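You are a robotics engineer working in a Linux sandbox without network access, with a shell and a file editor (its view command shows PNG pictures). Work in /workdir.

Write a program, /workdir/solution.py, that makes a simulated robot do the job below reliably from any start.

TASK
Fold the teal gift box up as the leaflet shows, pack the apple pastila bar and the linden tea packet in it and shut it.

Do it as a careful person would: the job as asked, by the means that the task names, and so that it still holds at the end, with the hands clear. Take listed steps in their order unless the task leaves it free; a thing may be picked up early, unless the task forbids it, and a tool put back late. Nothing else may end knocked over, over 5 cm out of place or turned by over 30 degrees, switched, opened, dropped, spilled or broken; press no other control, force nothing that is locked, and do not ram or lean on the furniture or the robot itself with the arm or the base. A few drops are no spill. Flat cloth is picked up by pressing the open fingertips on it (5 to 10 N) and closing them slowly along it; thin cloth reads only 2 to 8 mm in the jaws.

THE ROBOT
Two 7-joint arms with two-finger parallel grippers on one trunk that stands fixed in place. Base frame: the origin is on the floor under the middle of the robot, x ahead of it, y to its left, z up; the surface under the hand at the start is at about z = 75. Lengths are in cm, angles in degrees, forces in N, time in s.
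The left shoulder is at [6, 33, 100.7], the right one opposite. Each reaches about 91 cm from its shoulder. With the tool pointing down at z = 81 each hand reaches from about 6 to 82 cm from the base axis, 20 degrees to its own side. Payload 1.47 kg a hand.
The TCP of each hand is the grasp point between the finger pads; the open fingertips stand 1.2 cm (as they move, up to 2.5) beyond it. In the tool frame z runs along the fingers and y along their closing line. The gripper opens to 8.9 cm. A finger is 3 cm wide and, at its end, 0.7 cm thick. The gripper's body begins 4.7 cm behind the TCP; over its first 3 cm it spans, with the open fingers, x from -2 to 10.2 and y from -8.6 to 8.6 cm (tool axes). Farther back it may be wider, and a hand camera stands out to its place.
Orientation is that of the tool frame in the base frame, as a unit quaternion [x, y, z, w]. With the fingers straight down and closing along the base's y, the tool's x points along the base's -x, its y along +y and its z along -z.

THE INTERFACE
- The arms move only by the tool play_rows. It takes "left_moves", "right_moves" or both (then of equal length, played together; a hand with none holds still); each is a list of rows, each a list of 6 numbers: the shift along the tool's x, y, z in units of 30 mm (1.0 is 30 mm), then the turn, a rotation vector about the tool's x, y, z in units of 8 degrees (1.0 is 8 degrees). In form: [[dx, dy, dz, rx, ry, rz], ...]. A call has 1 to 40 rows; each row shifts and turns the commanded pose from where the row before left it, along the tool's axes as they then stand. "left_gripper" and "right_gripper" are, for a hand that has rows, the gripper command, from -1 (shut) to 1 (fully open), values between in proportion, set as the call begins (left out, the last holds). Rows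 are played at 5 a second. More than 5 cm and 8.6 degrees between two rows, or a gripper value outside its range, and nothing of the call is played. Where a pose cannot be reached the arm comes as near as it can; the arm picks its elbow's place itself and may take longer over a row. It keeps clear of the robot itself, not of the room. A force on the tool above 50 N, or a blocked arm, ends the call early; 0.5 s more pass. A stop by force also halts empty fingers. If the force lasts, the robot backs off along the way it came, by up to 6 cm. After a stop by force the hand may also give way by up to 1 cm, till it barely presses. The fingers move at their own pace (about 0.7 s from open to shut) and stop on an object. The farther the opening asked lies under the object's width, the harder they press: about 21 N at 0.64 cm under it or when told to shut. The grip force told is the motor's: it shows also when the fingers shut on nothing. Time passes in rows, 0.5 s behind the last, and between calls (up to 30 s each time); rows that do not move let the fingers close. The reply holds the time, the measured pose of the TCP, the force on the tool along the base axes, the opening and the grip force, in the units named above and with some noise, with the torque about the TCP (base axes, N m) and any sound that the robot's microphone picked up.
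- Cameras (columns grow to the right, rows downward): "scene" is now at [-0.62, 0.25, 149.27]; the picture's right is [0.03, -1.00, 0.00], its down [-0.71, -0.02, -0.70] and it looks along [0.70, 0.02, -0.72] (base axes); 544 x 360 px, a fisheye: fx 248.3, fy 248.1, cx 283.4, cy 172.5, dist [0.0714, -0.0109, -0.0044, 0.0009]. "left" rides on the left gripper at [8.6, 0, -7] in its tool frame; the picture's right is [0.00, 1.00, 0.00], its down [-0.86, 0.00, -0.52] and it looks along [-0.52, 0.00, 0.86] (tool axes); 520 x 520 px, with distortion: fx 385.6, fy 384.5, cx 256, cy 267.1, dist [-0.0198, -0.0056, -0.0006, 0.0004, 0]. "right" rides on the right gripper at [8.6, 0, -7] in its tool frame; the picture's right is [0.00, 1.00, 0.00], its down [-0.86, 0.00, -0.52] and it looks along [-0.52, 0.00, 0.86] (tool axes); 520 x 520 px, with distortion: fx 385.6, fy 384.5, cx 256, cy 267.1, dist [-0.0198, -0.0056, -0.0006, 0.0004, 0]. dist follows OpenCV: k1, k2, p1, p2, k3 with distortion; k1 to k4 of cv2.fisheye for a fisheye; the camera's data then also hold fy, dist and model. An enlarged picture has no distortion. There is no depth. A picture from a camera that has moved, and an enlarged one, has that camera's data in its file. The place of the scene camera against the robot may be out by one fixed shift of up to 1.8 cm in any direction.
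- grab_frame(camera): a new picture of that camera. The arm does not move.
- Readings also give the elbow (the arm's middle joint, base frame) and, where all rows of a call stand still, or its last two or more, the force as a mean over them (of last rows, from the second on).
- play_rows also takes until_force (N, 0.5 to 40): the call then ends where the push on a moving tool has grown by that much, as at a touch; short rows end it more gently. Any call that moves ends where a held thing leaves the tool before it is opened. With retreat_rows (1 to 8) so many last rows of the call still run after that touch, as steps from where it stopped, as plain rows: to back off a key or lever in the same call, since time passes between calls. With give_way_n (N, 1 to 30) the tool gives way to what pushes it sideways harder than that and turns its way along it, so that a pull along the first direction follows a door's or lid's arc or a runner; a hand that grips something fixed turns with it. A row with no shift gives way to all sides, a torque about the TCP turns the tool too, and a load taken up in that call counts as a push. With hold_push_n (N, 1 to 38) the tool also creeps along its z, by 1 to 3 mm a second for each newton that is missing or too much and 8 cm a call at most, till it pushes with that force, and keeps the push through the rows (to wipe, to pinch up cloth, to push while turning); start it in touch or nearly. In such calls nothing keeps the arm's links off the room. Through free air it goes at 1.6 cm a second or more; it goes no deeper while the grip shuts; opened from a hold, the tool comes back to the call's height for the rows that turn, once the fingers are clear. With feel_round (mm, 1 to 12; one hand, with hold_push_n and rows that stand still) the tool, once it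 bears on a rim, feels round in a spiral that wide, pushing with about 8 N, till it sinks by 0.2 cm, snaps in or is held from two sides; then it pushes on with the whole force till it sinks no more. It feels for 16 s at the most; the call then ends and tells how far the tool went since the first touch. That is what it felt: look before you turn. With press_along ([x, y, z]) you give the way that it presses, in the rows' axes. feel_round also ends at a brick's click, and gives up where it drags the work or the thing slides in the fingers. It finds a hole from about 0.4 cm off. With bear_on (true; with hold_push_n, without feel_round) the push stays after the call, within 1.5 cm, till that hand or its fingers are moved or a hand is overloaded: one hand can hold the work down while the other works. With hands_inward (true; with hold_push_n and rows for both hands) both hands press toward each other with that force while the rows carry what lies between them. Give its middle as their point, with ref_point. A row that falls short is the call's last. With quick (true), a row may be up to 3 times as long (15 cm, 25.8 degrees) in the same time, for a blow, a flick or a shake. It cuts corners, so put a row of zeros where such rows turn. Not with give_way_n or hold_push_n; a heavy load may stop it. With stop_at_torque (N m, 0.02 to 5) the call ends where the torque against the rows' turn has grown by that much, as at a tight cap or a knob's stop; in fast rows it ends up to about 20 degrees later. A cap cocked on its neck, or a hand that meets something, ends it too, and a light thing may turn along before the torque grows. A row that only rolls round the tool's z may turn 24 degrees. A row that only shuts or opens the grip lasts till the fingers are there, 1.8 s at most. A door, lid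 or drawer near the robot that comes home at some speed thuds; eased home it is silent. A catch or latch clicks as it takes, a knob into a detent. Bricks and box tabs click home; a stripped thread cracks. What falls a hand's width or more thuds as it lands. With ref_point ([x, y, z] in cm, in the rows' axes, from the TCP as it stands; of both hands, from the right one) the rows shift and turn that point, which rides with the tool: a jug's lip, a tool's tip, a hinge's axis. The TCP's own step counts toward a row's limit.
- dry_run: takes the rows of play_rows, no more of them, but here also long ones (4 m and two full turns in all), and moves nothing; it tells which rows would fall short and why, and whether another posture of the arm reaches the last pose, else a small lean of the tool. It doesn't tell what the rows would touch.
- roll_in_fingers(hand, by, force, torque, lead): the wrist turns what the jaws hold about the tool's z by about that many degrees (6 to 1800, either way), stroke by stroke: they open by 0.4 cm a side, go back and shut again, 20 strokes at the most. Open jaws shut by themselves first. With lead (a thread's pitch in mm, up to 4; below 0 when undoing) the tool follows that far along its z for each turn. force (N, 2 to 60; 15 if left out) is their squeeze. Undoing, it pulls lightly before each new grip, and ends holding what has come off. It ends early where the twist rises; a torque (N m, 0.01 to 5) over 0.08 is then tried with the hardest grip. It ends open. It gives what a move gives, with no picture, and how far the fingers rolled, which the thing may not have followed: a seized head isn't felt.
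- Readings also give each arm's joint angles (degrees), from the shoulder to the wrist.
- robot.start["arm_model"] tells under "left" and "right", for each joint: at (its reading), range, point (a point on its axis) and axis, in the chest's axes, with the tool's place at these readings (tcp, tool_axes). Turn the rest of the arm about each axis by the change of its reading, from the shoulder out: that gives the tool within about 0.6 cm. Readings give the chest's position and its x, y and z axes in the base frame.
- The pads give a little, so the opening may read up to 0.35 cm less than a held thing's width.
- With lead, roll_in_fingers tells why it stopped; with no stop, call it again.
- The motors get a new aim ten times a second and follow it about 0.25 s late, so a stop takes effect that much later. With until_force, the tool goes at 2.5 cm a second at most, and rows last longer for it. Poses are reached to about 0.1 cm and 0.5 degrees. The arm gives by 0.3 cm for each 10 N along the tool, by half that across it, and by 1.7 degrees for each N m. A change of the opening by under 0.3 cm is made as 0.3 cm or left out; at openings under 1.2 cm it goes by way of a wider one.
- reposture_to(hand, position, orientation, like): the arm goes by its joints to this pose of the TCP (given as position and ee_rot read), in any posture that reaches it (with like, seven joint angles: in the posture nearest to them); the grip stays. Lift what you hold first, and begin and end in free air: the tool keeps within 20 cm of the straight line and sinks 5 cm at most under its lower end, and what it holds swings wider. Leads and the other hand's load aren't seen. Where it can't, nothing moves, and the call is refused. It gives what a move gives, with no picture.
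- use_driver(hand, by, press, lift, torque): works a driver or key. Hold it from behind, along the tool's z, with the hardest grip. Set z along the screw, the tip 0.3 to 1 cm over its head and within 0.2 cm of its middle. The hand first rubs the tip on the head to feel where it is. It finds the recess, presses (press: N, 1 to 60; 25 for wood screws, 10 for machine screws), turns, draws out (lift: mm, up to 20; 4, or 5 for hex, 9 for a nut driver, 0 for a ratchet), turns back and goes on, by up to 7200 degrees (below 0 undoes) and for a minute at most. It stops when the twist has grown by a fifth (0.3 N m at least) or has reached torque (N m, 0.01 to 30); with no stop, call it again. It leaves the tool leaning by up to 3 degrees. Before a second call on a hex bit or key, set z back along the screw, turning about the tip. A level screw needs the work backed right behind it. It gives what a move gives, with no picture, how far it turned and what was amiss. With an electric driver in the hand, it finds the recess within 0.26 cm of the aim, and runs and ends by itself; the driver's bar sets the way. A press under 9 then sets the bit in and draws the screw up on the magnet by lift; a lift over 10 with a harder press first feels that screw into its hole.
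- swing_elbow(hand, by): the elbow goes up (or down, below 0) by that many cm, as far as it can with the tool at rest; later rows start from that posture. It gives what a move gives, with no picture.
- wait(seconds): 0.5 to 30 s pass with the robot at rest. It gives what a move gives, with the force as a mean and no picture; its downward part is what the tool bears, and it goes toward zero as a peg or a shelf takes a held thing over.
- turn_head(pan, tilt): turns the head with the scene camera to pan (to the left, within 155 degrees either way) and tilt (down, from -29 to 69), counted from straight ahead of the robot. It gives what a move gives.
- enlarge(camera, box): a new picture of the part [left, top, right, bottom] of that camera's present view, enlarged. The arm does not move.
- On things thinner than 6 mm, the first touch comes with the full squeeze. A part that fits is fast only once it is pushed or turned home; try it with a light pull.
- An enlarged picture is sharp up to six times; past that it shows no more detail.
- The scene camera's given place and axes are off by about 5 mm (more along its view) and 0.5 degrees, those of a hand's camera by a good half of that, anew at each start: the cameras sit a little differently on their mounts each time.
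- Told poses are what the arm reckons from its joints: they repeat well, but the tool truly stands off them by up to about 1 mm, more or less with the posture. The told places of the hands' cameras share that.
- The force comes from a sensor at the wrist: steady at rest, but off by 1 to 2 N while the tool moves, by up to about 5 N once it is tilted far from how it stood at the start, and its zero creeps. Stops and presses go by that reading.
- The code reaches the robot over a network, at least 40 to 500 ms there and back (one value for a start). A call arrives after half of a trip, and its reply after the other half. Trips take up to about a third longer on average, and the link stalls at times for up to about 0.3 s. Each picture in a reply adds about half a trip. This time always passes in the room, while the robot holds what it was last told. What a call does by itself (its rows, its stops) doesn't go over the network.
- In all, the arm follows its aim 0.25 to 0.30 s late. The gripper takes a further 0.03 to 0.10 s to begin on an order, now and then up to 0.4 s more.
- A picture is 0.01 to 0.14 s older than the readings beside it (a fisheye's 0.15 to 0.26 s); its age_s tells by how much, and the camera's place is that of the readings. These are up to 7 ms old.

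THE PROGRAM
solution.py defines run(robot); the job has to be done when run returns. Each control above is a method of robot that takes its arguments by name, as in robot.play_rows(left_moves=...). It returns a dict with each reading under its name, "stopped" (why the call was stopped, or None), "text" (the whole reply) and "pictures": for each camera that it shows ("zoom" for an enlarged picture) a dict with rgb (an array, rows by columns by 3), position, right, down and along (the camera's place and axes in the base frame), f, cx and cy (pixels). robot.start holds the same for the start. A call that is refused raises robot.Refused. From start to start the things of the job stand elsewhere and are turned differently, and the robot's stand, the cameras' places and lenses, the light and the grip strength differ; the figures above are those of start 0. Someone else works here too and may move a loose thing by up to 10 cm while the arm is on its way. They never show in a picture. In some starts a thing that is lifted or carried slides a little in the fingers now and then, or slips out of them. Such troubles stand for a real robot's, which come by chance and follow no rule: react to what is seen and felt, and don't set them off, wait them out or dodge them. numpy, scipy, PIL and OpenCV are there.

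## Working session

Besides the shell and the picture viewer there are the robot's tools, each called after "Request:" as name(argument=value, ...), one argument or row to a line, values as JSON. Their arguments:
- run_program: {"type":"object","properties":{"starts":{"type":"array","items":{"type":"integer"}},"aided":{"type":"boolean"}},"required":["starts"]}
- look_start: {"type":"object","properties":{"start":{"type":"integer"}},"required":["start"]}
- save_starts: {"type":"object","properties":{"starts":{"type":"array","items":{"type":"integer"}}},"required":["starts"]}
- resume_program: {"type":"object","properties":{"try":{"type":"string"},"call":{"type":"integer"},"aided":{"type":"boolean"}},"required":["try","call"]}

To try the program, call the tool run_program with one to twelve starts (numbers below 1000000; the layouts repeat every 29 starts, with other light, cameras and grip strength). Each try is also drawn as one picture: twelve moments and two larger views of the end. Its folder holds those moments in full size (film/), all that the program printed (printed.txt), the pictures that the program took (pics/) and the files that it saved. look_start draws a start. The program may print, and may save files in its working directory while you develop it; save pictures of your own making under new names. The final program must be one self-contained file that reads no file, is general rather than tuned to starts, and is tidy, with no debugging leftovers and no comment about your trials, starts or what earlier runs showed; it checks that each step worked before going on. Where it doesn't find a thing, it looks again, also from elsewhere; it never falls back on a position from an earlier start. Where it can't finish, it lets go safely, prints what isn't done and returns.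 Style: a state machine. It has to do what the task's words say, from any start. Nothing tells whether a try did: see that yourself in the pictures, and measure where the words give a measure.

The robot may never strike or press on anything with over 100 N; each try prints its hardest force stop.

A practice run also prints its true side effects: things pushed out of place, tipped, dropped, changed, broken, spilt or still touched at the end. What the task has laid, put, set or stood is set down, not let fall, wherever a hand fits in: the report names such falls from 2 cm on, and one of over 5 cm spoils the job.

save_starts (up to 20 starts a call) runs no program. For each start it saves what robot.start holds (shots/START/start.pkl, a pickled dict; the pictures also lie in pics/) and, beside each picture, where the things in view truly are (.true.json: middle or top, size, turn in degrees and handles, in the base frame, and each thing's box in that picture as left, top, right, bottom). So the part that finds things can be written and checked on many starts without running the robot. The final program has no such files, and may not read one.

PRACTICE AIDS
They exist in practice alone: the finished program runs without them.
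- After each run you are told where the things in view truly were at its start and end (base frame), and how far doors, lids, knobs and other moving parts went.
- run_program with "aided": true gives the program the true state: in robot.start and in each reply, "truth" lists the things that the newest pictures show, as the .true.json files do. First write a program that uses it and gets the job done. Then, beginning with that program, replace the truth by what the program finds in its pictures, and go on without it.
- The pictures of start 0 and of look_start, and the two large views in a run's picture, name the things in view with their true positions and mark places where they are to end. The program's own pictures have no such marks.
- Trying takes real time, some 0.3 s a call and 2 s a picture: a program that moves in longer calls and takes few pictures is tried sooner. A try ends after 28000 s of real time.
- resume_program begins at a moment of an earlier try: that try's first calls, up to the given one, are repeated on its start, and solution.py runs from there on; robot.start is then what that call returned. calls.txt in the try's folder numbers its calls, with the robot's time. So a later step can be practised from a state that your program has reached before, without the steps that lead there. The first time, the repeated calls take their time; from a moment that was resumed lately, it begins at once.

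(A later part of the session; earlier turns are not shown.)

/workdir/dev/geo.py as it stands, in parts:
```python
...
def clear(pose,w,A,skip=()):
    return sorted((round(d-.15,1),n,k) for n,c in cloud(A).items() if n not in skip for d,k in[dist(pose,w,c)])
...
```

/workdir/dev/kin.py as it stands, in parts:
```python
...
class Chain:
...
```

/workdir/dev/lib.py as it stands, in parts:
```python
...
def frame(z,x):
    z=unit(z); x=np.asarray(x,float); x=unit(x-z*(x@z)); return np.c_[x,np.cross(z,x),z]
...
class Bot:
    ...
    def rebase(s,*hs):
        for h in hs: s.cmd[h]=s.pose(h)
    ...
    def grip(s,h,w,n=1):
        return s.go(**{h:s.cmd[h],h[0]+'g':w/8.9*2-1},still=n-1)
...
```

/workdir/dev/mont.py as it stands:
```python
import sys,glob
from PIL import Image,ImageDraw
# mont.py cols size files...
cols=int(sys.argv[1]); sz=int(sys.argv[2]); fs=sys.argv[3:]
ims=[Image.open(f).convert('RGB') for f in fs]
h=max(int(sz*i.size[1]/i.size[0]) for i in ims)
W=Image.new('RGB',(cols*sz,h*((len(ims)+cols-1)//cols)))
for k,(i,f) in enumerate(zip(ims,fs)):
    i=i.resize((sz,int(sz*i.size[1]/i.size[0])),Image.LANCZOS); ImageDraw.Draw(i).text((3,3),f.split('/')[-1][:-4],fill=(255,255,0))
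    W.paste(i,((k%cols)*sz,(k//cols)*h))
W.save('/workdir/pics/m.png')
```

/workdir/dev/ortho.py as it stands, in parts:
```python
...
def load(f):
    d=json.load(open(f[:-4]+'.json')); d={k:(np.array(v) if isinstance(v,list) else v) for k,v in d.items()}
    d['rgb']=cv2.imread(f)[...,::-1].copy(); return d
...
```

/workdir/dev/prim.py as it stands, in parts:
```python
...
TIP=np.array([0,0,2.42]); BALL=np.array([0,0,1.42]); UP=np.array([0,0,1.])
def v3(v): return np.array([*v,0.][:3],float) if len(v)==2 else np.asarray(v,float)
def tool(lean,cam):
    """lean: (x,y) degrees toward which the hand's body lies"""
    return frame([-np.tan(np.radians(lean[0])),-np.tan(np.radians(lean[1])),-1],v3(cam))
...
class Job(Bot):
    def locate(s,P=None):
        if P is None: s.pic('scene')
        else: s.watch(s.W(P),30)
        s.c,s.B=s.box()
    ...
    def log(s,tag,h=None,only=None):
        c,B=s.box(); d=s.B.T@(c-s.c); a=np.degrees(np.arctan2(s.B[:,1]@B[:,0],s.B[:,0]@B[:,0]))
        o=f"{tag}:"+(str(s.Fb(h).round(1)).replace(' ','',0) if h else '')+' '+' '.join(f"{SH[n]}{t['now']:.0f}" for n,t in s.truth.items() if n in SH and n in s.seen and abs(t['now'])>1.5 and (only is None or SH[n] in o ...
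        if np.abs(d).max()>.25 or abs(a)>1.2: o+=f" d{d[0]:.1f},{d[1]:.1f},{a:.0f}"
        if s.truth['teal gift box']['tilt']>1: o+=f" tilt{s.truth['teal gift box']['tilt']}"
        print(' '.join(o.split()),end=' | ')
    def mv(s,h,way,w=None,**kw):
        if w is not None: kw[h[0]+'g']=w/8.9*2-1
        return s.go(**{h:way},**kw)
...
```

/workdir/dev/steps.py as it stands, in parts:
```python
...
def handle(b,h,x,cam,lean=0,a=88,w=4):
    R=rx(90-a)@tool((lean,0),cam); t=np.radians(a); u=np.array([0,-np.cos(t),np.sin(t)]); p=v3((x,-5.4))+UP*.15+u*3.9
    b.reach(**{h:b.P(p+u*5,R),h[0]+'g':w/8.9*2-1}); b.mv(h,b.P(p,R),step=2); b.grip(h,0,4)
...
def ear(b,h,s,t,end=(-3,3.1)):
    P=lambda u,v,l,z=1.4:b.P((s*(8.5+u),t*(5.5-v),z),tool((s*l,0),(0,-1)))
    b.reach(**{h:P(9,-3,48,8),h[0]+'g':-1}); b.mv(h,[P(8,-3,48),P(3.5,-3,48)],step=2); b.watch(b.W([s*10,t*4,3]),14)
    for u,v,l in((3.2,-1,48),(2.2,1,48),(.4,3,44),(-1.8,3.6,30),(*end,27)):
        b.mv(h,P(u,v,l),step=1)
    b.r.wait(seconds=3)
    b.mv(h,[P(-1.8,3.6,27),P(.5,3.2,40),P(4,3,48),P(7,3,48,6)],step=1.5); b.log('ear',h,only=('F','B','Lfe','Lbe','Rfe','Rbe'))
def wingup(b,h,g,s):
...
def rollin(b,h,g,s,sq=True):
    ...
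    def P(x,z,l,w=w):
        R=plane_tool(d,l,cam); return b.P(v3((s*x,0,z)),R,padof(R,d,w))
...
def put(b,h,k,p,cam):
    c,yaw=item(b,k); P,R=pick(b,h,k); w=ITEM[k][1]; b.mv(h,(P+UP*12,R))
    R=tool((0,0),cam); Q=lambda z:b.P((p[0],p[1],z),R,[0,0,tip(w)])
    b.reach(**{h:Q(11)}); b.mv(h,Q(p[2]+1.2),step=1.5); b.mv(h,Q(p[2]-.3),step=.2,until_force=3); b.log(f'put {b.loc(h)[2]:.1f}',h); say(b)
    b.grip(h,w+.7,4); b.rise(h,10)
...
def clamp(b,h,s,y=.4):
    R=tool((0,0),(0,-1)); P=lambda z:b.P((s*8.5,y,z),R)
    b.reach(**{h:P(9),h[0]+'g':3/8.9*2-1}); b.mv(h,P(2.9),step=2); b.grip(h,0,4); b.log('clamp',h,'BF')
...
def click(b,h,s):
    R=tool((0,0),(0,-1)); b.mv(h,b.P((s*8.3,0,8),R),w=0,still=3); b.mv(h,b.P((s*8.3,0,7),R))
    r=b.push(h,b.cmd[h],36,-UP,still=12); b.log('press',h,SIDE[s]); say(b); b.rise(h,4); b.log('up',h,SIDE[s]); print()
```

Request:
resume_program(
  try="runs/039_start17",
  call=107,
  aided=true,
)

```text
start 17: the program crashed; ended at 339 s after 85 calls; force stops 0; side effects: gift is still touched; picture: runs/054_start17/film.png
truly, at the start (base frame, cm): teal gift box middle [52.0, -4.1, 75.1], turned 12.0 degrees; apple pastila bar middle [50.9, 31.6, 75.9], turned -148.0 degrees; teal gift box inside top [52.0, -3.7, 75.3], turned 12.0 degrees; linden tea packet middle [53.2, -26.8, 75.9], turned 124.0 degrees; teal gift box left front ear middle [43.1, -14.5, 75.1], turned to -0.0 degrees (shut 90.0, open 0.0); teal gift box lid middle [48.6, 12.5, 75.1], turned to -0.0 degrees (shut 90.0, open 0.0); teal gift box left lid wing middle [38.8, 10.5, 75.1], turned to 0.0 degrees (shut 90.0, open 0.0); teal gift box tuck flap middle [47.0, 20.4, 75.1], turned to -0.0 degrees (shut 90.0, open 0.0); teal gift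 box left wall top middle [36.9, -7.2, 75.1], turned to 0.0 degrees (shut 90.0, open 0.0); teal gift box left outer wall middle [40.3, -6.5, 75.1], turned to -0.0 degrees (shut 90.0, open 0.0); teal gift box left inner wall middle [33.5, -7.9, 75.1], turned to 0.0 degrees (shut 90.0, open 0.0); teal gift box back wall middle [50.3, 4.3, 75.1], turned to -0.0 degrees (shut 90.0, open 0.0); teal gift box front wall middle [53.7, -12.4, 75.1], turned to 0.0 degrees (shut 90.0, open 0.0); teal gift box left back ear middle [39.7, 2.0, 75.1], turned to 0.0 degrees (shut 90.0, open 0.0); teal gift box right lid wing middle [58.5, 14.5, 75.1], turned to 0.0 degrees (shut 90.0, open 0.0); teal gift box right back ear middle [61.0, 6.3, 75.1], turned to 0.0 degrees (shut 90.0, open 0.0)
truly, at the end (base frame, cm): teal gift box middle [49.1, 9.1, 75.1], turned 107.0 degrees; apple pastila bar middle [52.5, 44.3, 75.9], turned -150.0 degrees; teal gift box inside top [48.8, 9.0, 75.3], turned 107.0 degrees; teal gift box back wall middle [43.3, 7.3, 78.2], turned to 77.1 degrees (shut 90.0, open 0.0); teal gift box left front ear middle [55.2, 1.7, 78.5], turned to 82.9 degrees (shut 90.0, open 0.0); teal gift box left back ear middle [46.8, -3.0, 78.1], turned to 6.8 degrees (shut 90.0, open 0.0); teal gift box right back ear middle [43.0, 16.2, 78.6], turned to 87.4 degrees (shut 90.0, open 0.0); teal gift box front wall middle [54.8, 10.8, 78.2], turned to 80.1 degrees (shut 90.0, open 0.0); teal gift box left outer wall middle [52.7, -2.4, 75.2], turned to 0.0 degrees (shut 90.0, open 0.0); teal gift box right front ear middle [50.1, 18.3, 78.5], turned to 89.1 degrees (shut 90.0, open 0.0); teal gift box left wall top middle [53.7, -5.7, 75.2], turned to -0.0 degrees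 (shut 90.0, open 0.0); teal gift box right outer wall middle [45.6, 20.5, 75.2], turned to 0.0 degrees (shut 90.0, open 0.0); teal gift box left lid wing middle [42.1, -3.6, 85.1], turned to -0.7 degrees (shut 90.0, open 0.0); teal gift box lid middle [39.2, 6.0, 85.1], turned to -30.0 degrees (shut 90.0, open 0.0); teal gift box left inner wall middle [54.7, -9.0, 75.2], turned to 0.0 degrees (shut 90.0, open 0.0); teal gift box right wall top middle [44.6, 23.9, 75.2], turned to 0.0 degrees (shut 90.0, open 0.0)
truly, parts that move: teal gift box left front ear turns from 90 (shut) to 0 (open) degrees: -0 at the start, -21.8 to 148.6 on the way, 82.9 at the end; teal gift box lid turns from 90 (shut) to 0 (open) degrees: -0 at the start, -54.8 to 12.6 on the way, -30 at the end; teal gift box left lid wing turns from 90 (shut) to 0 (open) degrees: 0 at the start, -6.1 to 0.1 on the way, -0.7 at the end; teal gift box tuck flap turns from 90 (shut) to 0 (open) degrees: -0 at the start, -0 to 4 on the way, 1 at the end; teal gift box left wall top turns from 90 (shut) to 0 (open) degrees: 0 at the start, 0 to 0.2 on the way, -0 at the end; teal gift box left outer wall turns from 90 (shut) to 0 (open) degrees: -0 at the start, -0 to 0.8 on the way, 0 at the end; teal gift box left inner wall turns from 90 (shut) to 0 (open) degrees: 0 at the start, 0 to 0.2 on the way, 0 at the end; teal gift box back wall turns from 90 (shut) to 0 (open) degrees: -0 at the start, -0.2 to 145.2 on the way, 77.1 at the end
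h: F88 B77 Lfe-5 Rfe-5 lid-28 Lbe-11 Rbe-11 | ear:[-0.4 -0.6 0.1] F88 B76 Lfe-5 Rfe89 Lbe-11 Rbe-11 | ear:[-0.5 -0.4 0.3] F88 B76 Lfe-5 Rfe89 Lbe-11 Rbe87 | clamp:[-0.7 -0.4 0.3] F88 B76 | ear:[ 0.5 0.2 -0.3] F88 B76 Lfe84 Rfe91 Rbe90 |   ! right err [ 0.04 -0.    0.02] ['stopped in row 3 (left hand): the held thing left the tool; the commanded pose is now the measured one']
ear:[0.7 0.1 0.2] F80 B77 Lfe84 Rfe89 Lbe7 Rbe87 d8.0,-1.3,16 | 
roll:[-0.5 -0.1 0.4] F80 B77 | 90:[-0.2 -0.2 -0.4] F80 B77 d0.3,0.0,0 |   ! right err [ 0.51 -0.45  0.78] []
165:[-6.8 -0.8 9.6] F80 B77 d0.3,0.0,0 | rel:[-0.2 -0.3 0.1] F80 B77 d0.3,0.0,0 | 
up:[-0.2 -0.1 -0.3] F80 B77 d0.3,0.0,0 | 52:[ 0.4 0.2 -0.1] F80 B77 d0.3,0.0,0 | 45:[ 0.2 0. -0.4] F80 B77 d0.3,0.0,0 | 28:[-1.3 -0.5 0.4] F80 B77 d0.3,0.0,0 | 12:[-16.3 1.5 10.7] F80 B77 d0.3,0.0,0 | square 0.6:[16.1 1.9 4. ] F80 B77 Lfe83 Rfe89 lid-30 Lbe7 Rbe87 d0.3,0.0,0 | 
sq:[-16.4 -2.2 -3.8] F80 B77 d0.3,0.0,0 |   ! right err [ 0.44 -1.45  3.87] ['right hand out of reach, approached as far as the arm can: row 4 (row 4: the arm would meet the other arm; sho']
SHORT t 339.0 | l [47.37 10.28 77.72] F [-6.3 19.1  0.3] w 0.0 g 22.1 | r [51.79  0.32 82.3 ] F [  6.9 -20.6   4.2] w 3.29 g 0.1
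[ 72.1  35.5 -44.3 104.4  39.   53.3  -6.8]
Traceback (most recent call last):
  File "solution.py", line 12, in run
    wingup(b,R,L,-1); rollin(b,R,L,-1); print(b.q(L),b.q(R)); click(b,R,-1)
                      ~~~~~~^^^^^^^^^^
  File "/workdir/dev/steps.py", line 65, in rollin
    b.mv(h,[P(9.1,5,0),P(9.1,2.8,0),P(9.05,1,0)],step=.4,turn=3,still=2); b.log('low',h,SIDE[s])
    ~~~~^^^^^^^^^^^^^^^^^^^^^^^^^^^^^^^^^^^^^^^^^^^^^^^^^^^^^^^^^^^^^^^^
  File "/workdir/dev/prim.py", line 30, in mv
    return s.go(**{h:way},**kw)
           ~~~~^^^^^^^^^^^^^^^^
  File "/workdir/dev/lib.py", line 60, in go
    if not r['stopped'] and e>2.5 and 'hold_push_n' not in kw and 'give_way_n' not in kw: s.show('SHORT'); print(s.q(h)); raise RuntimeError('short')
                                                                                                                          ^^^^^^^^^^^^^^^^^^^^^^^^^^^
RuntimeError: short
```

```bash
cd /workdir; sed -n 146,172p runs/054_start17/calls.txt | tr '\n' ';'; ls runs/054_start17/film runs/054_start17/pics | tr '\n' ' '; python dev/mont.py 4 320 $(ls runs/054_start17/pics/*zoom.png | tail -14 | head -12)
```

```text
146 264.1 s play_rows;147 265.6 s play_rows;148 267.4 s play_rows;149 269.1 s play_rows;150 270.5 s play_rows;151 270.6 s enlarge;152 274.4 s play_rows;153 276.5 s play_rows;154 276.6 s enlarge;155 277.9 s play_rows;156 279.2 s play_rows;157 280.4 s play_rows;158 281.7 s play_rows;159 282.8 s play_rows;160 286.4 s wait;161 289.0 s play_rows;162 289.1 s enlarge;163 290.7 s play_rows;164 292.8 s play_rows;165 292.9 s enlarge;166 294.2 s play_rows;167 295.5 s play_rows;168 296.7 s play_rows;169 298.0 s play_rows;170 299.2 s play_rows;171 302.8 s wait;172 305.5 s play_rows;runs/054_start17/film: 00_0s.png 01_30s.png 02_49s.png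 03_71s.png 04_90s.png 05_117s.png 06_138s.png 07_175s.png 08_198s.png 09_236s.png 10_279s.png 11_339s.png  runs/054_start17/pics: 135_zoom.json 135_zoom.png 136_scene.json 136_scene.png 137_scene.json 137_scene.png 138_zoom.json 138_zoom.png 145_zoom.json 145_zoom.png 148_zoom.json 148_zoom.png 154_zoom.json 154_zoom.png 157_zoom.json 157_zoom.png 169_zoom.json 169_zoom.png 177_zoom.json 177_zoom.png 184_zoom.json 184_zoom.png 187_zoom.json 187_zoom.png 196_zoom.json 196_zoom.png 199_zoom.json 199_zoom.png 208_zoom.json 208_zoom.png 210_zoom.json 210_zoom.png 
```

View /workdir/pics/m.png

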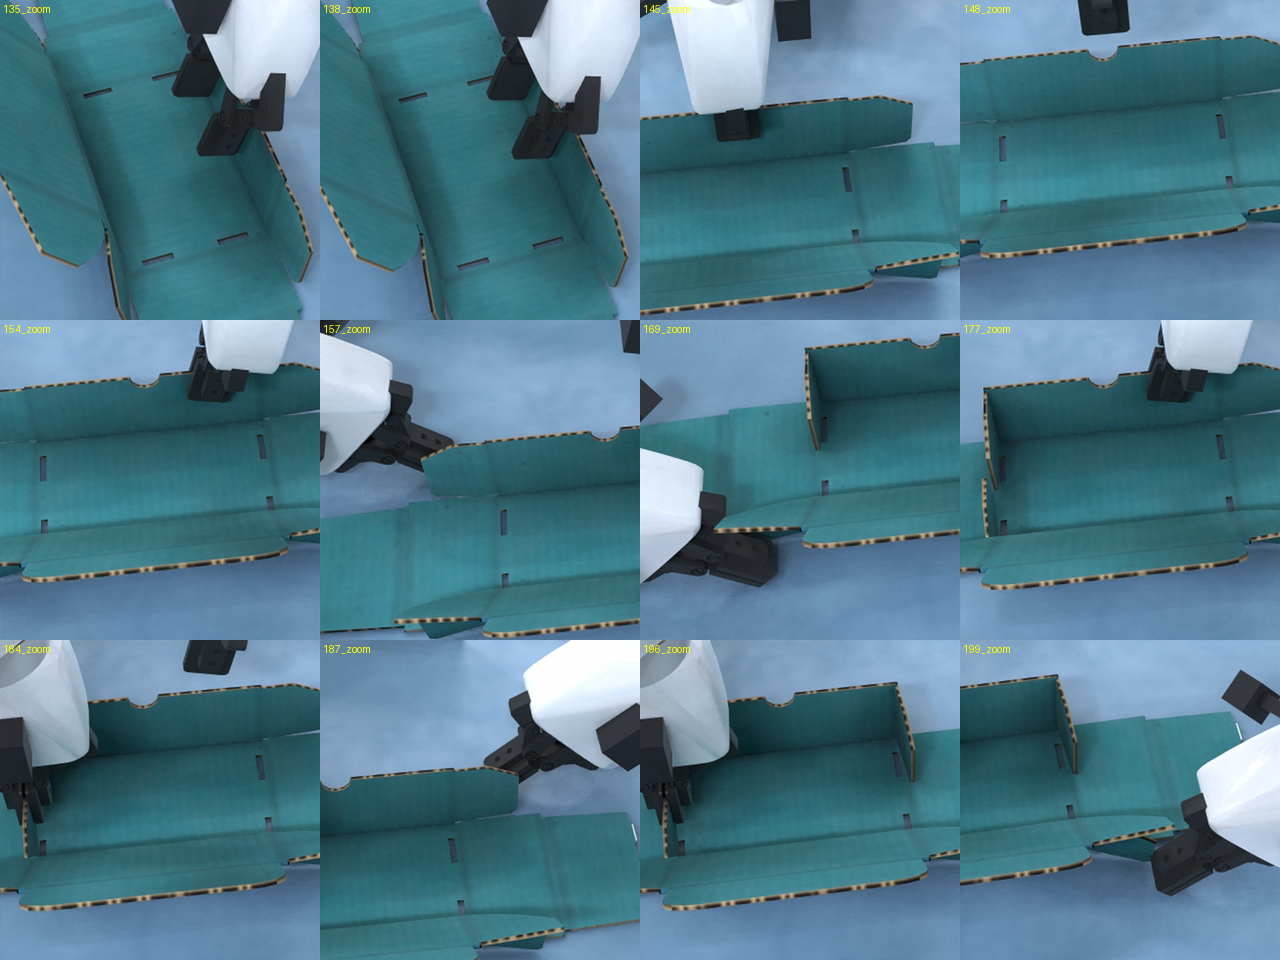

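```bash
cd /workdir; sed -n 108,146p runs/054_start17/calls.txt | cut -d' ' -f1,2,4 | tr '\n' ';'; cat > solution.py <<'E'
import sys,os
sys.path.insert(0,'/workdir/dev')
from steps import *
def run(robot):
    b=Job(robot); L,R='left','right'; H=v3((0,-5.4))+UP*.15
    b.locate(); b.locate([0,0,0]); b.rebase(L,R)
    b.grip(R,3,3); b.rise(R,7); b.locate([0,0,0])
    handle(b,L,4.5,(1,0),lean=15,a=82); b.turn(L,H,(-1,0),6); b.rise(L,.6,-UP); b.locate([0,0,0]); b.log('h',L)
    ear(b,R,-1,-1); ear(b,R,-1,1); print()
    b.grip(L,3,3); b.rise(L,7); b.locate([0,0,0]); clamp(b,L,1,.3); b.locate([0,0,0])
    wingup(b,R,L,-1); rollin(b,R,L,-1); print(b.q(L),b.q(R)); click(b,R,-1)
    b.grip(L,3,3); b.rise(L,8); b.mv(L,b.P((18,0,12),tool((20,0),(0,-1)))); b.locate([0,0,0]); handle(b,R,-4.5,(-1,0),lean=-20,a=89); b.locate([0,0,0])
    wingup(b,L,R,1); rollin(b,L,R,1,False); click(b,L,1)
    b.grip(R,3,3); b.park(R,(40,-45,105),8); b.park(L,(40,30,105)); b.locate(); b.log('free')
    put(b,R,'tea',(0,.2,.6),(0,-1)); b.park(R,(40,-45,105)); b.locate()
    put(b,L,'bar',(0,0,2.4),(1,0)); b.pic(L); b.park(L); b.locate([0,0,3]); b.log('end')
E
```

```text
108 198.5 grab_frame;109 198.6 grab_frame;110 198.8 enlarge;111 202.5 play_rows;112 203.8 play_rows;113 205.6 play_rows;114 206.7 play_rows;115 211.1 play_rows;116 211.2 enlarge;117 213.0 play_rows;118 214.6 play_rows;119 214.7 enlarge;120 220.9 play_rows;121 222.2 play_rows;122 224.0 play_rows;123 225.1 play_rows;124 225.2 enlarge;125 228.6 play_rows;126 231.4 play_rows;127 231.6 enlarge;128 233.7 play_rows;129 234.9 play_rows;130 236.2 play_rows;131 237.5 play_rows;132 238.5 play_rows;133 242.2 wait;134 244.8 play_rows;135 246.6 play_rows;136 248.8 play_rows;137 248.9 enlarge;138 250.2 play_rows;139 251.5 play_rows;140 252.7 play_rows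;141 254.1 play_rows;142 255.2 play_rows;143 258.8 wait;144 261.4 play_rows;145 261.6 enlarge;146 264.1 play_rows;
```

Request:
resume_program(
  try="runs/054_start17",
  call=145,
  aided=true,
)

```text
start 17: the program ran to its end; ended at 499 s after 134 calls; force stops 0; side effects: none; picture: runs/055_start17/film.png
truly, at the start (base frame, cm): teal gift box middle [52.0, -4.1, 75.1], turned 12.0 degrees; apple pastila bar middle [50.9, 31.6, 75.9], turned -148.0 degrees; teal gift box inside top [52.0, -3.7, 75.3], turned 12.0 degrees; linden tea packet middle [53.2, -26.8, 75.9], turned 124.0 degrees; teal gift box left front ear middle [43.1, -14.5, 75.1], turned to -0.0 degrees (shut 90.0, open 0.0); teal gift box lid middle [48.6, 12.5, 75.1], turned to -0.0 degrees (shut 90.0, open 0.0); teal gift box left lid wing middle [38.8, 10.5, 75.1], turned to 0.0 degrees (shut 90.0, open 0.0); teal gift box tuck flap middle [47.0, 20.4, 75.1], turned to -0.0 degrees (shut 90.0, open 0.0); teal gift box left wall top middle [36.9, -7.2, 75.1], turned to 0.0 degrees (shut 90.0, open 0.0); teal gift box left outer wall middle [40.3, -6.5, 75.1], turned to -0.0 degrees (shut 90.0, open 0.0); teal gift box left inner wall middle [33.5, -7.9, 75.1], turned to 0.0 degrees (shut 90.0, open 0.0); teal gift box back wall middle [50.3, 4.3, 75.1], turned to -0.0 degrees (shut 90.0, open 0.0); teal gift box front wall middle [53.7, -12.4, 75.1], turned to 0.0 degrees (shut 90.0, open 0.0); teal gift box left back ear middle [39.7, 2.0, 75.1], turned to 0.0 degrees (shut 90.0, open 0.0); teal gift box right lid wing middle [58.5, 14.5, 75.1], turned to 0.0 degrees (shut 90.0, open 0.0); teal gift box right back ear middle [61.0, 6.3, 75.1], turned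 to 0.0 degrees (shut 90.0, open 0.0)
truly, at the end (base frame, cm): teal gift box middle [47.9, 0.3, 75.1], turned 90.0 degrees; apple pastila bar middle [48.2, 0.3, 78.0], turned -89.0 degrees; teal gift box inside top [47.5, 0.3, 75.3], turned 90.0 degrees; linden tea packet middle [47.9, 0.2, 76.2], turned -180.0 degrees; teal gift box right lid wing middle [40.1, 10.3, 86.1], turned to 0.2 degrees (shut 90.0, open 0.0); teal gift box right wall top middle [47.9, 8.8, 81.4], turned to 93.2 degrees (shut 90.0, open 0.0); teal gift box right outer wall middle [47.9, 9.1, 78.3], turned to 89.6 degrees (shut 90.0, open 0.0); teal gift box right inner wall middle [47.9, 8.4, 78.3], turned to 86.2 degrees (shut 90.0, open 0.0); teal gift box tuck flap middle [36.4, 0.2, 93.2], turned to 0.9 degrees (shut 90.0, open 0.0); teal gift box right front ear middle [51.0, 8.8, 78.2], turned to 89.5 degrees (shut 90.0, open 0.0); teal gift box lid middle [40.1, 0.3, 86.1], turned to -28.1 degrees (shut 90.0, open 0.0); teal gift box left lid wing middle [40.1, -9.8, 86.1], turned to 0.1 degrees (shut 90.0, open 0.0); teal gift box back wall middle [42.6, 0.3, 78.3], turned to 90.4 degrees (shut 90.0, open 0.0); scrap tray middle [48.5, 69.5, 76.4], turned -90.0 degrees; teal gift box front wall middle [53.4, 0.3, 78.3], turned to 89.5 degrees (shut 90.0, open 0.0); teal gift box left wall top middle [48.0, -8.2, 81.4], turned to 93.2 degrees (shut 90.0, open 0.0)
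truly, parts that move: teal gift box left front ear turns from 90 (shut) to 0 (open) degrees: -0 at the start, -5.1 to 155.8 on the way, 89.5 at the end; teal gift box lid turns from 90 (shut) to 0 (open) degrees: -0 at the start, -28.1 to -0 on the way, -28.1 at the end; teal gift box left lid wing turns from 90 (shut) to 0 (open) degrees: 0 at the start, 0 to 0.1 on the way, 0.1 at the end; teal gift box tuck flap turns from 90 (shut) to 0 (open) degrees: -0 at the start, -0 to 1 on the way, 0.9 at the end; teal gift box left wall top turns from 90 (shut) to 0 (open) degrees: 0 at the start, -0.2 to 98.9 on the way, 93.2 at the end; teal gift box left outer wall turns from 90 (shut) to 0 (open) degrees: -0 at the start, -1.4 to 92.9 on the way, 89.6 at the end; teal gift box left inner wall turns from 90 (shut) to 0 (open) degrees: 0 at the start, -0.2 to 110.5 on the way, 86.1 at the end; teal gift box back wall turns from 90 (shut) to 0 (open) degrees: -0 at the start, -0 to 91.3 on the way, 90.4 at the end
h:[ 1.4 2. 10.2] F88 Lfe-5 Rbe87 Rfe89 B76 Lbe-11 lid-28 | ear:[ 0.3 0.1 -0.2] F88 Lfe89 Rbe87 Rfe89 B76 Lbe-11 | ear:[ 0.1 0.2 -0.3] F88 Lfe89 Rbe87 Rfe89 B75 Lbe89 | 
clamp:[-0.4 -0.3 0.2] F81 B75 | roll:[-0.4 0. 0.5] F81 B75 tilt8 | 90:[-0.4 0.2 -0.4] F81 Lo85 B75 Lt6 Li5 | 165:[-0.7 -0.1 1.8] F81 Lo93 B75 Lt52 Li13 | rel:[ 0.3 0.2 -0.3] F81 Lo48 B75 Lt23 | 
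up:[-0.3 -0.1 -0.6] F81 Lo79 B75 Lt24 | 52:[-0.6 0.1 -0.1] F81 Lo90 B75 Lt27 Li2 | 45:[-1.6 0.2 0.4] F81 Lo92 B75 Lt38 Li5 | 28:[-1.8 1. 3.2] F81 Lo93 B75 Lt58 Li12 d0.3,-0.0,0 | 12:[-0.4 1.2 4.9] F81 Lo92 B75 Lt66 Li31 d0.3,-0.0,0 | square 0.8:[ 2.1 -2.9 6.6] F91 Lfe91 Rbe91 Lo90 Rfe91 B91 Lt75 Lbe92 Li26 | 
sq:[-0.1 0.4 2.2] F91 Lo90 B91 Lt75 Li26 | low:[ 1. -0.2 1. ] F91 Lo90 B91 Lt99 Li56 | sq 0.96:[0.3 1.3 2.8] F91 Lo90 B91 Lt70 Li110 | open:[0.3 0. 0. ] F91 Lo90 B91 Lt71 Li108 | [ 31.9  19.8  -2.  125.3   1.1  34.3  29.1] [ 77.4  18.  -49.2 121.3  18.2  48.   17. ]
  sound click, click
press:[-4.5 13.2 30.5] F91 Lo90 B91 Lt94 Li86 | ['heard: click, click'] up:[ 0.2 -0.1 -0.1] F91 Lo90 B91 Lt94 Li86 | 
roll:[ 0.5 0.1 -0.7] F90 B91 tilt8 | 90:[ 0.4 -0.2 0.4] F90 Ri6 Ro86 Rt6 | 165:[0.8 0.2 2. ] F90 Ri12 Ro90 Rt64 | rel:[-0.4 -0.2 0.4] F89 Ro47 B91 Rt30 | 
up:[ 0.4 -0.7 0.2] F89 Ro78 B91 Rt32 | 52:[ 0.3 -0.5 0.6] F89 Ro90 B91 Rt32 | 45:[ 0.5 -0.4 1.5] F89 Ri5 Ro90 B91 Rt50 | 28:[ 1.4 -0.5 2.2] F89 Ri9 Ro90 B91 Rt68 | 12:[-0.2 0.5 2.1] F89 Ri9 Ro90 B91 Rt90 | low:[-0.8 -0.4 2.1] F89 Ri54 Ro90 B91 Rt99 | sq 0.91:[-1.5 1. 4.6] F89 Ri109 Ro90 B91 Rt71 | open:[-0.2 -0.2 0.1] F89 Ri100 Ro90 Rt79 |   sound click, click
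press:[ 5.2 11.8 29.8] F90 Ri86 Ro90 B91 Rt94 | ['heard: click, click'] up:[-0.5 -0.2 0.3] F90 Ri86 Ro90 Rt93 | 
free: F90 Ri86 Ro90 Rbe90 Rfe90 B91 Lt93 Rt93 lid-28 | pick tea 5.16 7.6 | put 0.6:[ 0.4 -0. 0.4] F90 Lfe90 Ri86 Ro90 Rbe90 Lo90 Rfe90 B91 Lt93 Lbe90 Rt93 lid-28 | ['stopped in row 8 (right hand): the force on the tool changed by as much as was asked; the commanded pose now lies on the'] pick bar 4.01 16.7 | put 2.4:[-0.5 -0.1 0.1] F90 Lfe90 Ri86 Ro90 Rbe90 Lo90 Rfe90 B91 Lbe90 Rt93 lid-28 | ['stopped in row 8 (left hand): the force on the tool changed by as much as was asked; the commanded pose now lies on the '] end: F90 Ri86 Ro90 Rbe90 Rfe90 B90 Rt93 lid-28 |
```

```bash
cd /workdir
cat >> dev/steps.py <<'E'
EX=np.array([1.,0,0]); HL=np.array([0,5.4,6.46])
def lidframe(phi):
    t=np.radians(phi); return np.array([0,np.cos(t),np.sin(t)]),np.array([0,-np.sin(t),np.cos(t)])
def cs(a): return np.cos(np.radians(a)),np.sin(np.radians(a))
def wingpose(s,phi,th,r=1.8,back=0,tau=40,l=5.6):
    u,n=lidframe(phi); c,k=cs(th); e=c*s*EX+k*n; c,k=cs(tau); m=c*e+k*u
    return HL+s*7.7*EX+u*l+e*r+m*back,frame(-m,k*e-c*u)
def tuckpose(s,phi,th,r=1.5,back=0,tau=20):
    u,n=lidframe(phi); c,k=cs(th); e=c*u+k*n; c,k=cs(tau); m=c*e+k*s*EX
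    return HL+u*10.44+e*r+m*back,frame(-m,c*s*EX-k*e)
def pinchpose(s,phi,deep,w,off,tuck=False):
    u,n=lidframe(phi); c,k=cs(10)
    if tuck: c,k=cs(20); m=c*u+k*s*EX; return HL+u*(10.44-deep)+n*(w/2-off),frame(-m,c*s*EX-k*u)
    m=c*s*EX+k*u; return HL+s*(7.7-deep)*EX+u*5.4+n*(w/2-off),frame(-m,c*u-k*s*EX)
E
cat > /tmp/t.py <<'E'
import sys; sys.path.insert(0,'/workdir/dev')
from steps import *
A0=dict(front=90,back=90,lid=-28,**{s+k:90 for s in'LR' for k in('front','back','outer','top','inner')})
st=pickle.load(open('/workdir/shots/17/start.pkl','rb')); ch={h:Chain(st,h) for h in('left','right')}
B=rz(90); c=np.array([48,0,75.])
Q={h:np.array(st[h+'_joint angles']) for h in ch}
def chk(tag,h,pR,w,A,skip,other=None):
    p,R=pR; P=at(p,R,[0,0,tip(w)]); q,e=ch[h].ik(c+B@P[0],B@R,Q[h],n=200); Q[h]=q
    print(tag,geo.clear(P,w,{**A0,**A},skip)[:2],'hh %.1f'%geo.hh(P,w,other,.3) if other else '',q.round(0),round(e,2))
hold=lambda s:at(v3((s*4.5,-5.4,4.05)),tool((s*25,0),(s,0)),TIP)
for th in(0,60,100,120,130): chk(th,'left',wingpose(1,62,th),.3,{'Rwing':th},('Rwing',),hold(-1))
for phi,th in((62,0),(52,60),(44,100),(40,125),(40,135)): chk(th,'right',tuckpose(-1,phi,th),.3,{'Rwing':68,'Lwing':68,'tuck':th,'lid':phi-90},('tuck',),hold(1))
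for d,w,o,th in((-4,5.2,1.3,68),(2.9,5.2,1.3,130),(2.9,.6,.15,180)): chk(d,'right',pinchpose(-1,62,d,w,o,True),w,{'Rwing':68,'Lwing':68,'tuck':th},('tuck',),hold(1))
for d,w,o,th in((-4,5.2,1.3,68),(2.7,5.2,1.3,130),(2.7,.6,.15,180)): chk(d,'right',pinchpose(-1,62,d,w,o),w,{'Rwing':68,'Lwing':th,'tuck':105},('Lwing',),hold(1))
E
python /tmp/t.py
```

```text
Traceback (most recent call last):
  File "/tmp/t.py", line 11, in <module>
    for th in(0,60,100,120,130): chk(th,'left',wingpose(1,62,th),.3,{'Rwing':th},('Rwing',),hold(-1))
                                 ~~~^^^^^^^^^^^^^^^^^^^^^^^^^^^^^^^^^^^^^^^^^^^^^^^^^^^^^^^^^^^^^^^^^
  File "/tmp/t.py", line 9, in chk
    print(tag,geo.clear(P,w,{**A0,**A},skip)[:2],'hh %.1f'%geo.hh(P,w,other,.3) if other else '',q.round(0),round(e,2))
                                                 ~~~~~~~~~^~~~~~~~~~~~~~~~~~~~~
TypeError: not all arguments converted during string formatting
```

```bash
cd /workdir; wc -l dev/*.py solution.py; cat solution.py
```

```text
   81 dev/geo.py
   28 dev/kin.py
  129 dev/lib.py
   11 dev/mont.py
   30 dev/ortho.py
   98 dev/prim.py
  130 dev/steps.py
   11 dev/top.py
   16 solution.py
  534 total
import sys,os
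sys.path.insert(0,'/workdir/dev')
from steps import *
def run(robot):
    b=Job(robot); L,R='left','right'; H=v3((0,-5.4))+UP*.15
    b.locate(); b.locate([0,0,0]); b.rebase(L,R)
    b.grip(R,3,3); b.rise(R,7); b.locate([0,0,0])
    handle(b,L,4.5,(1,0),lean=15,a=82); b.turn(L,H,(-1,0),6); b.rise(L,.6,-UP); b.locate([0,0,0]); b.log('h',L)
    ear(b,R,-1,-1); ear(b,R,-1,1); print()
    b.grip(L,3,3); b.rise(L,7); b.locate([0,0,0]); clamp(b,L,1,.3); b.locate([0,0,0])
    wingup(b,R,L,-1); rollin(b,R,L,-1); print(b.q(L),b.q(R)); click(b,R,-1)
    b.grip(L,3,3); b.rise(L,8); b.mv(L,b.P((18,0,12),tool((20,0),(0,-1)))); b.locate([0,0,0]); handle(b,R,-4.5,(-1,0),lean=-20,a=89); b.locate([0,0,0])
    wingup(b,L,R,1); rollin(b,L,R,1,False); click(b,L,1)
    b.grip(R,3,3); b.park(R,(40,-45,105),8); b.park(L,(40,30,105)); b.locate(); b.log('free')
    put(b,R,'tea',(0,.2,.6),(0,-1)); b.park(R,(40,-45,105)); b.locate()
    put(b,L,'bar',(0,0,2.4),(1,0)); b.pic(L); b.park(L); b.locate([0,0,3]); b.log('end')
```

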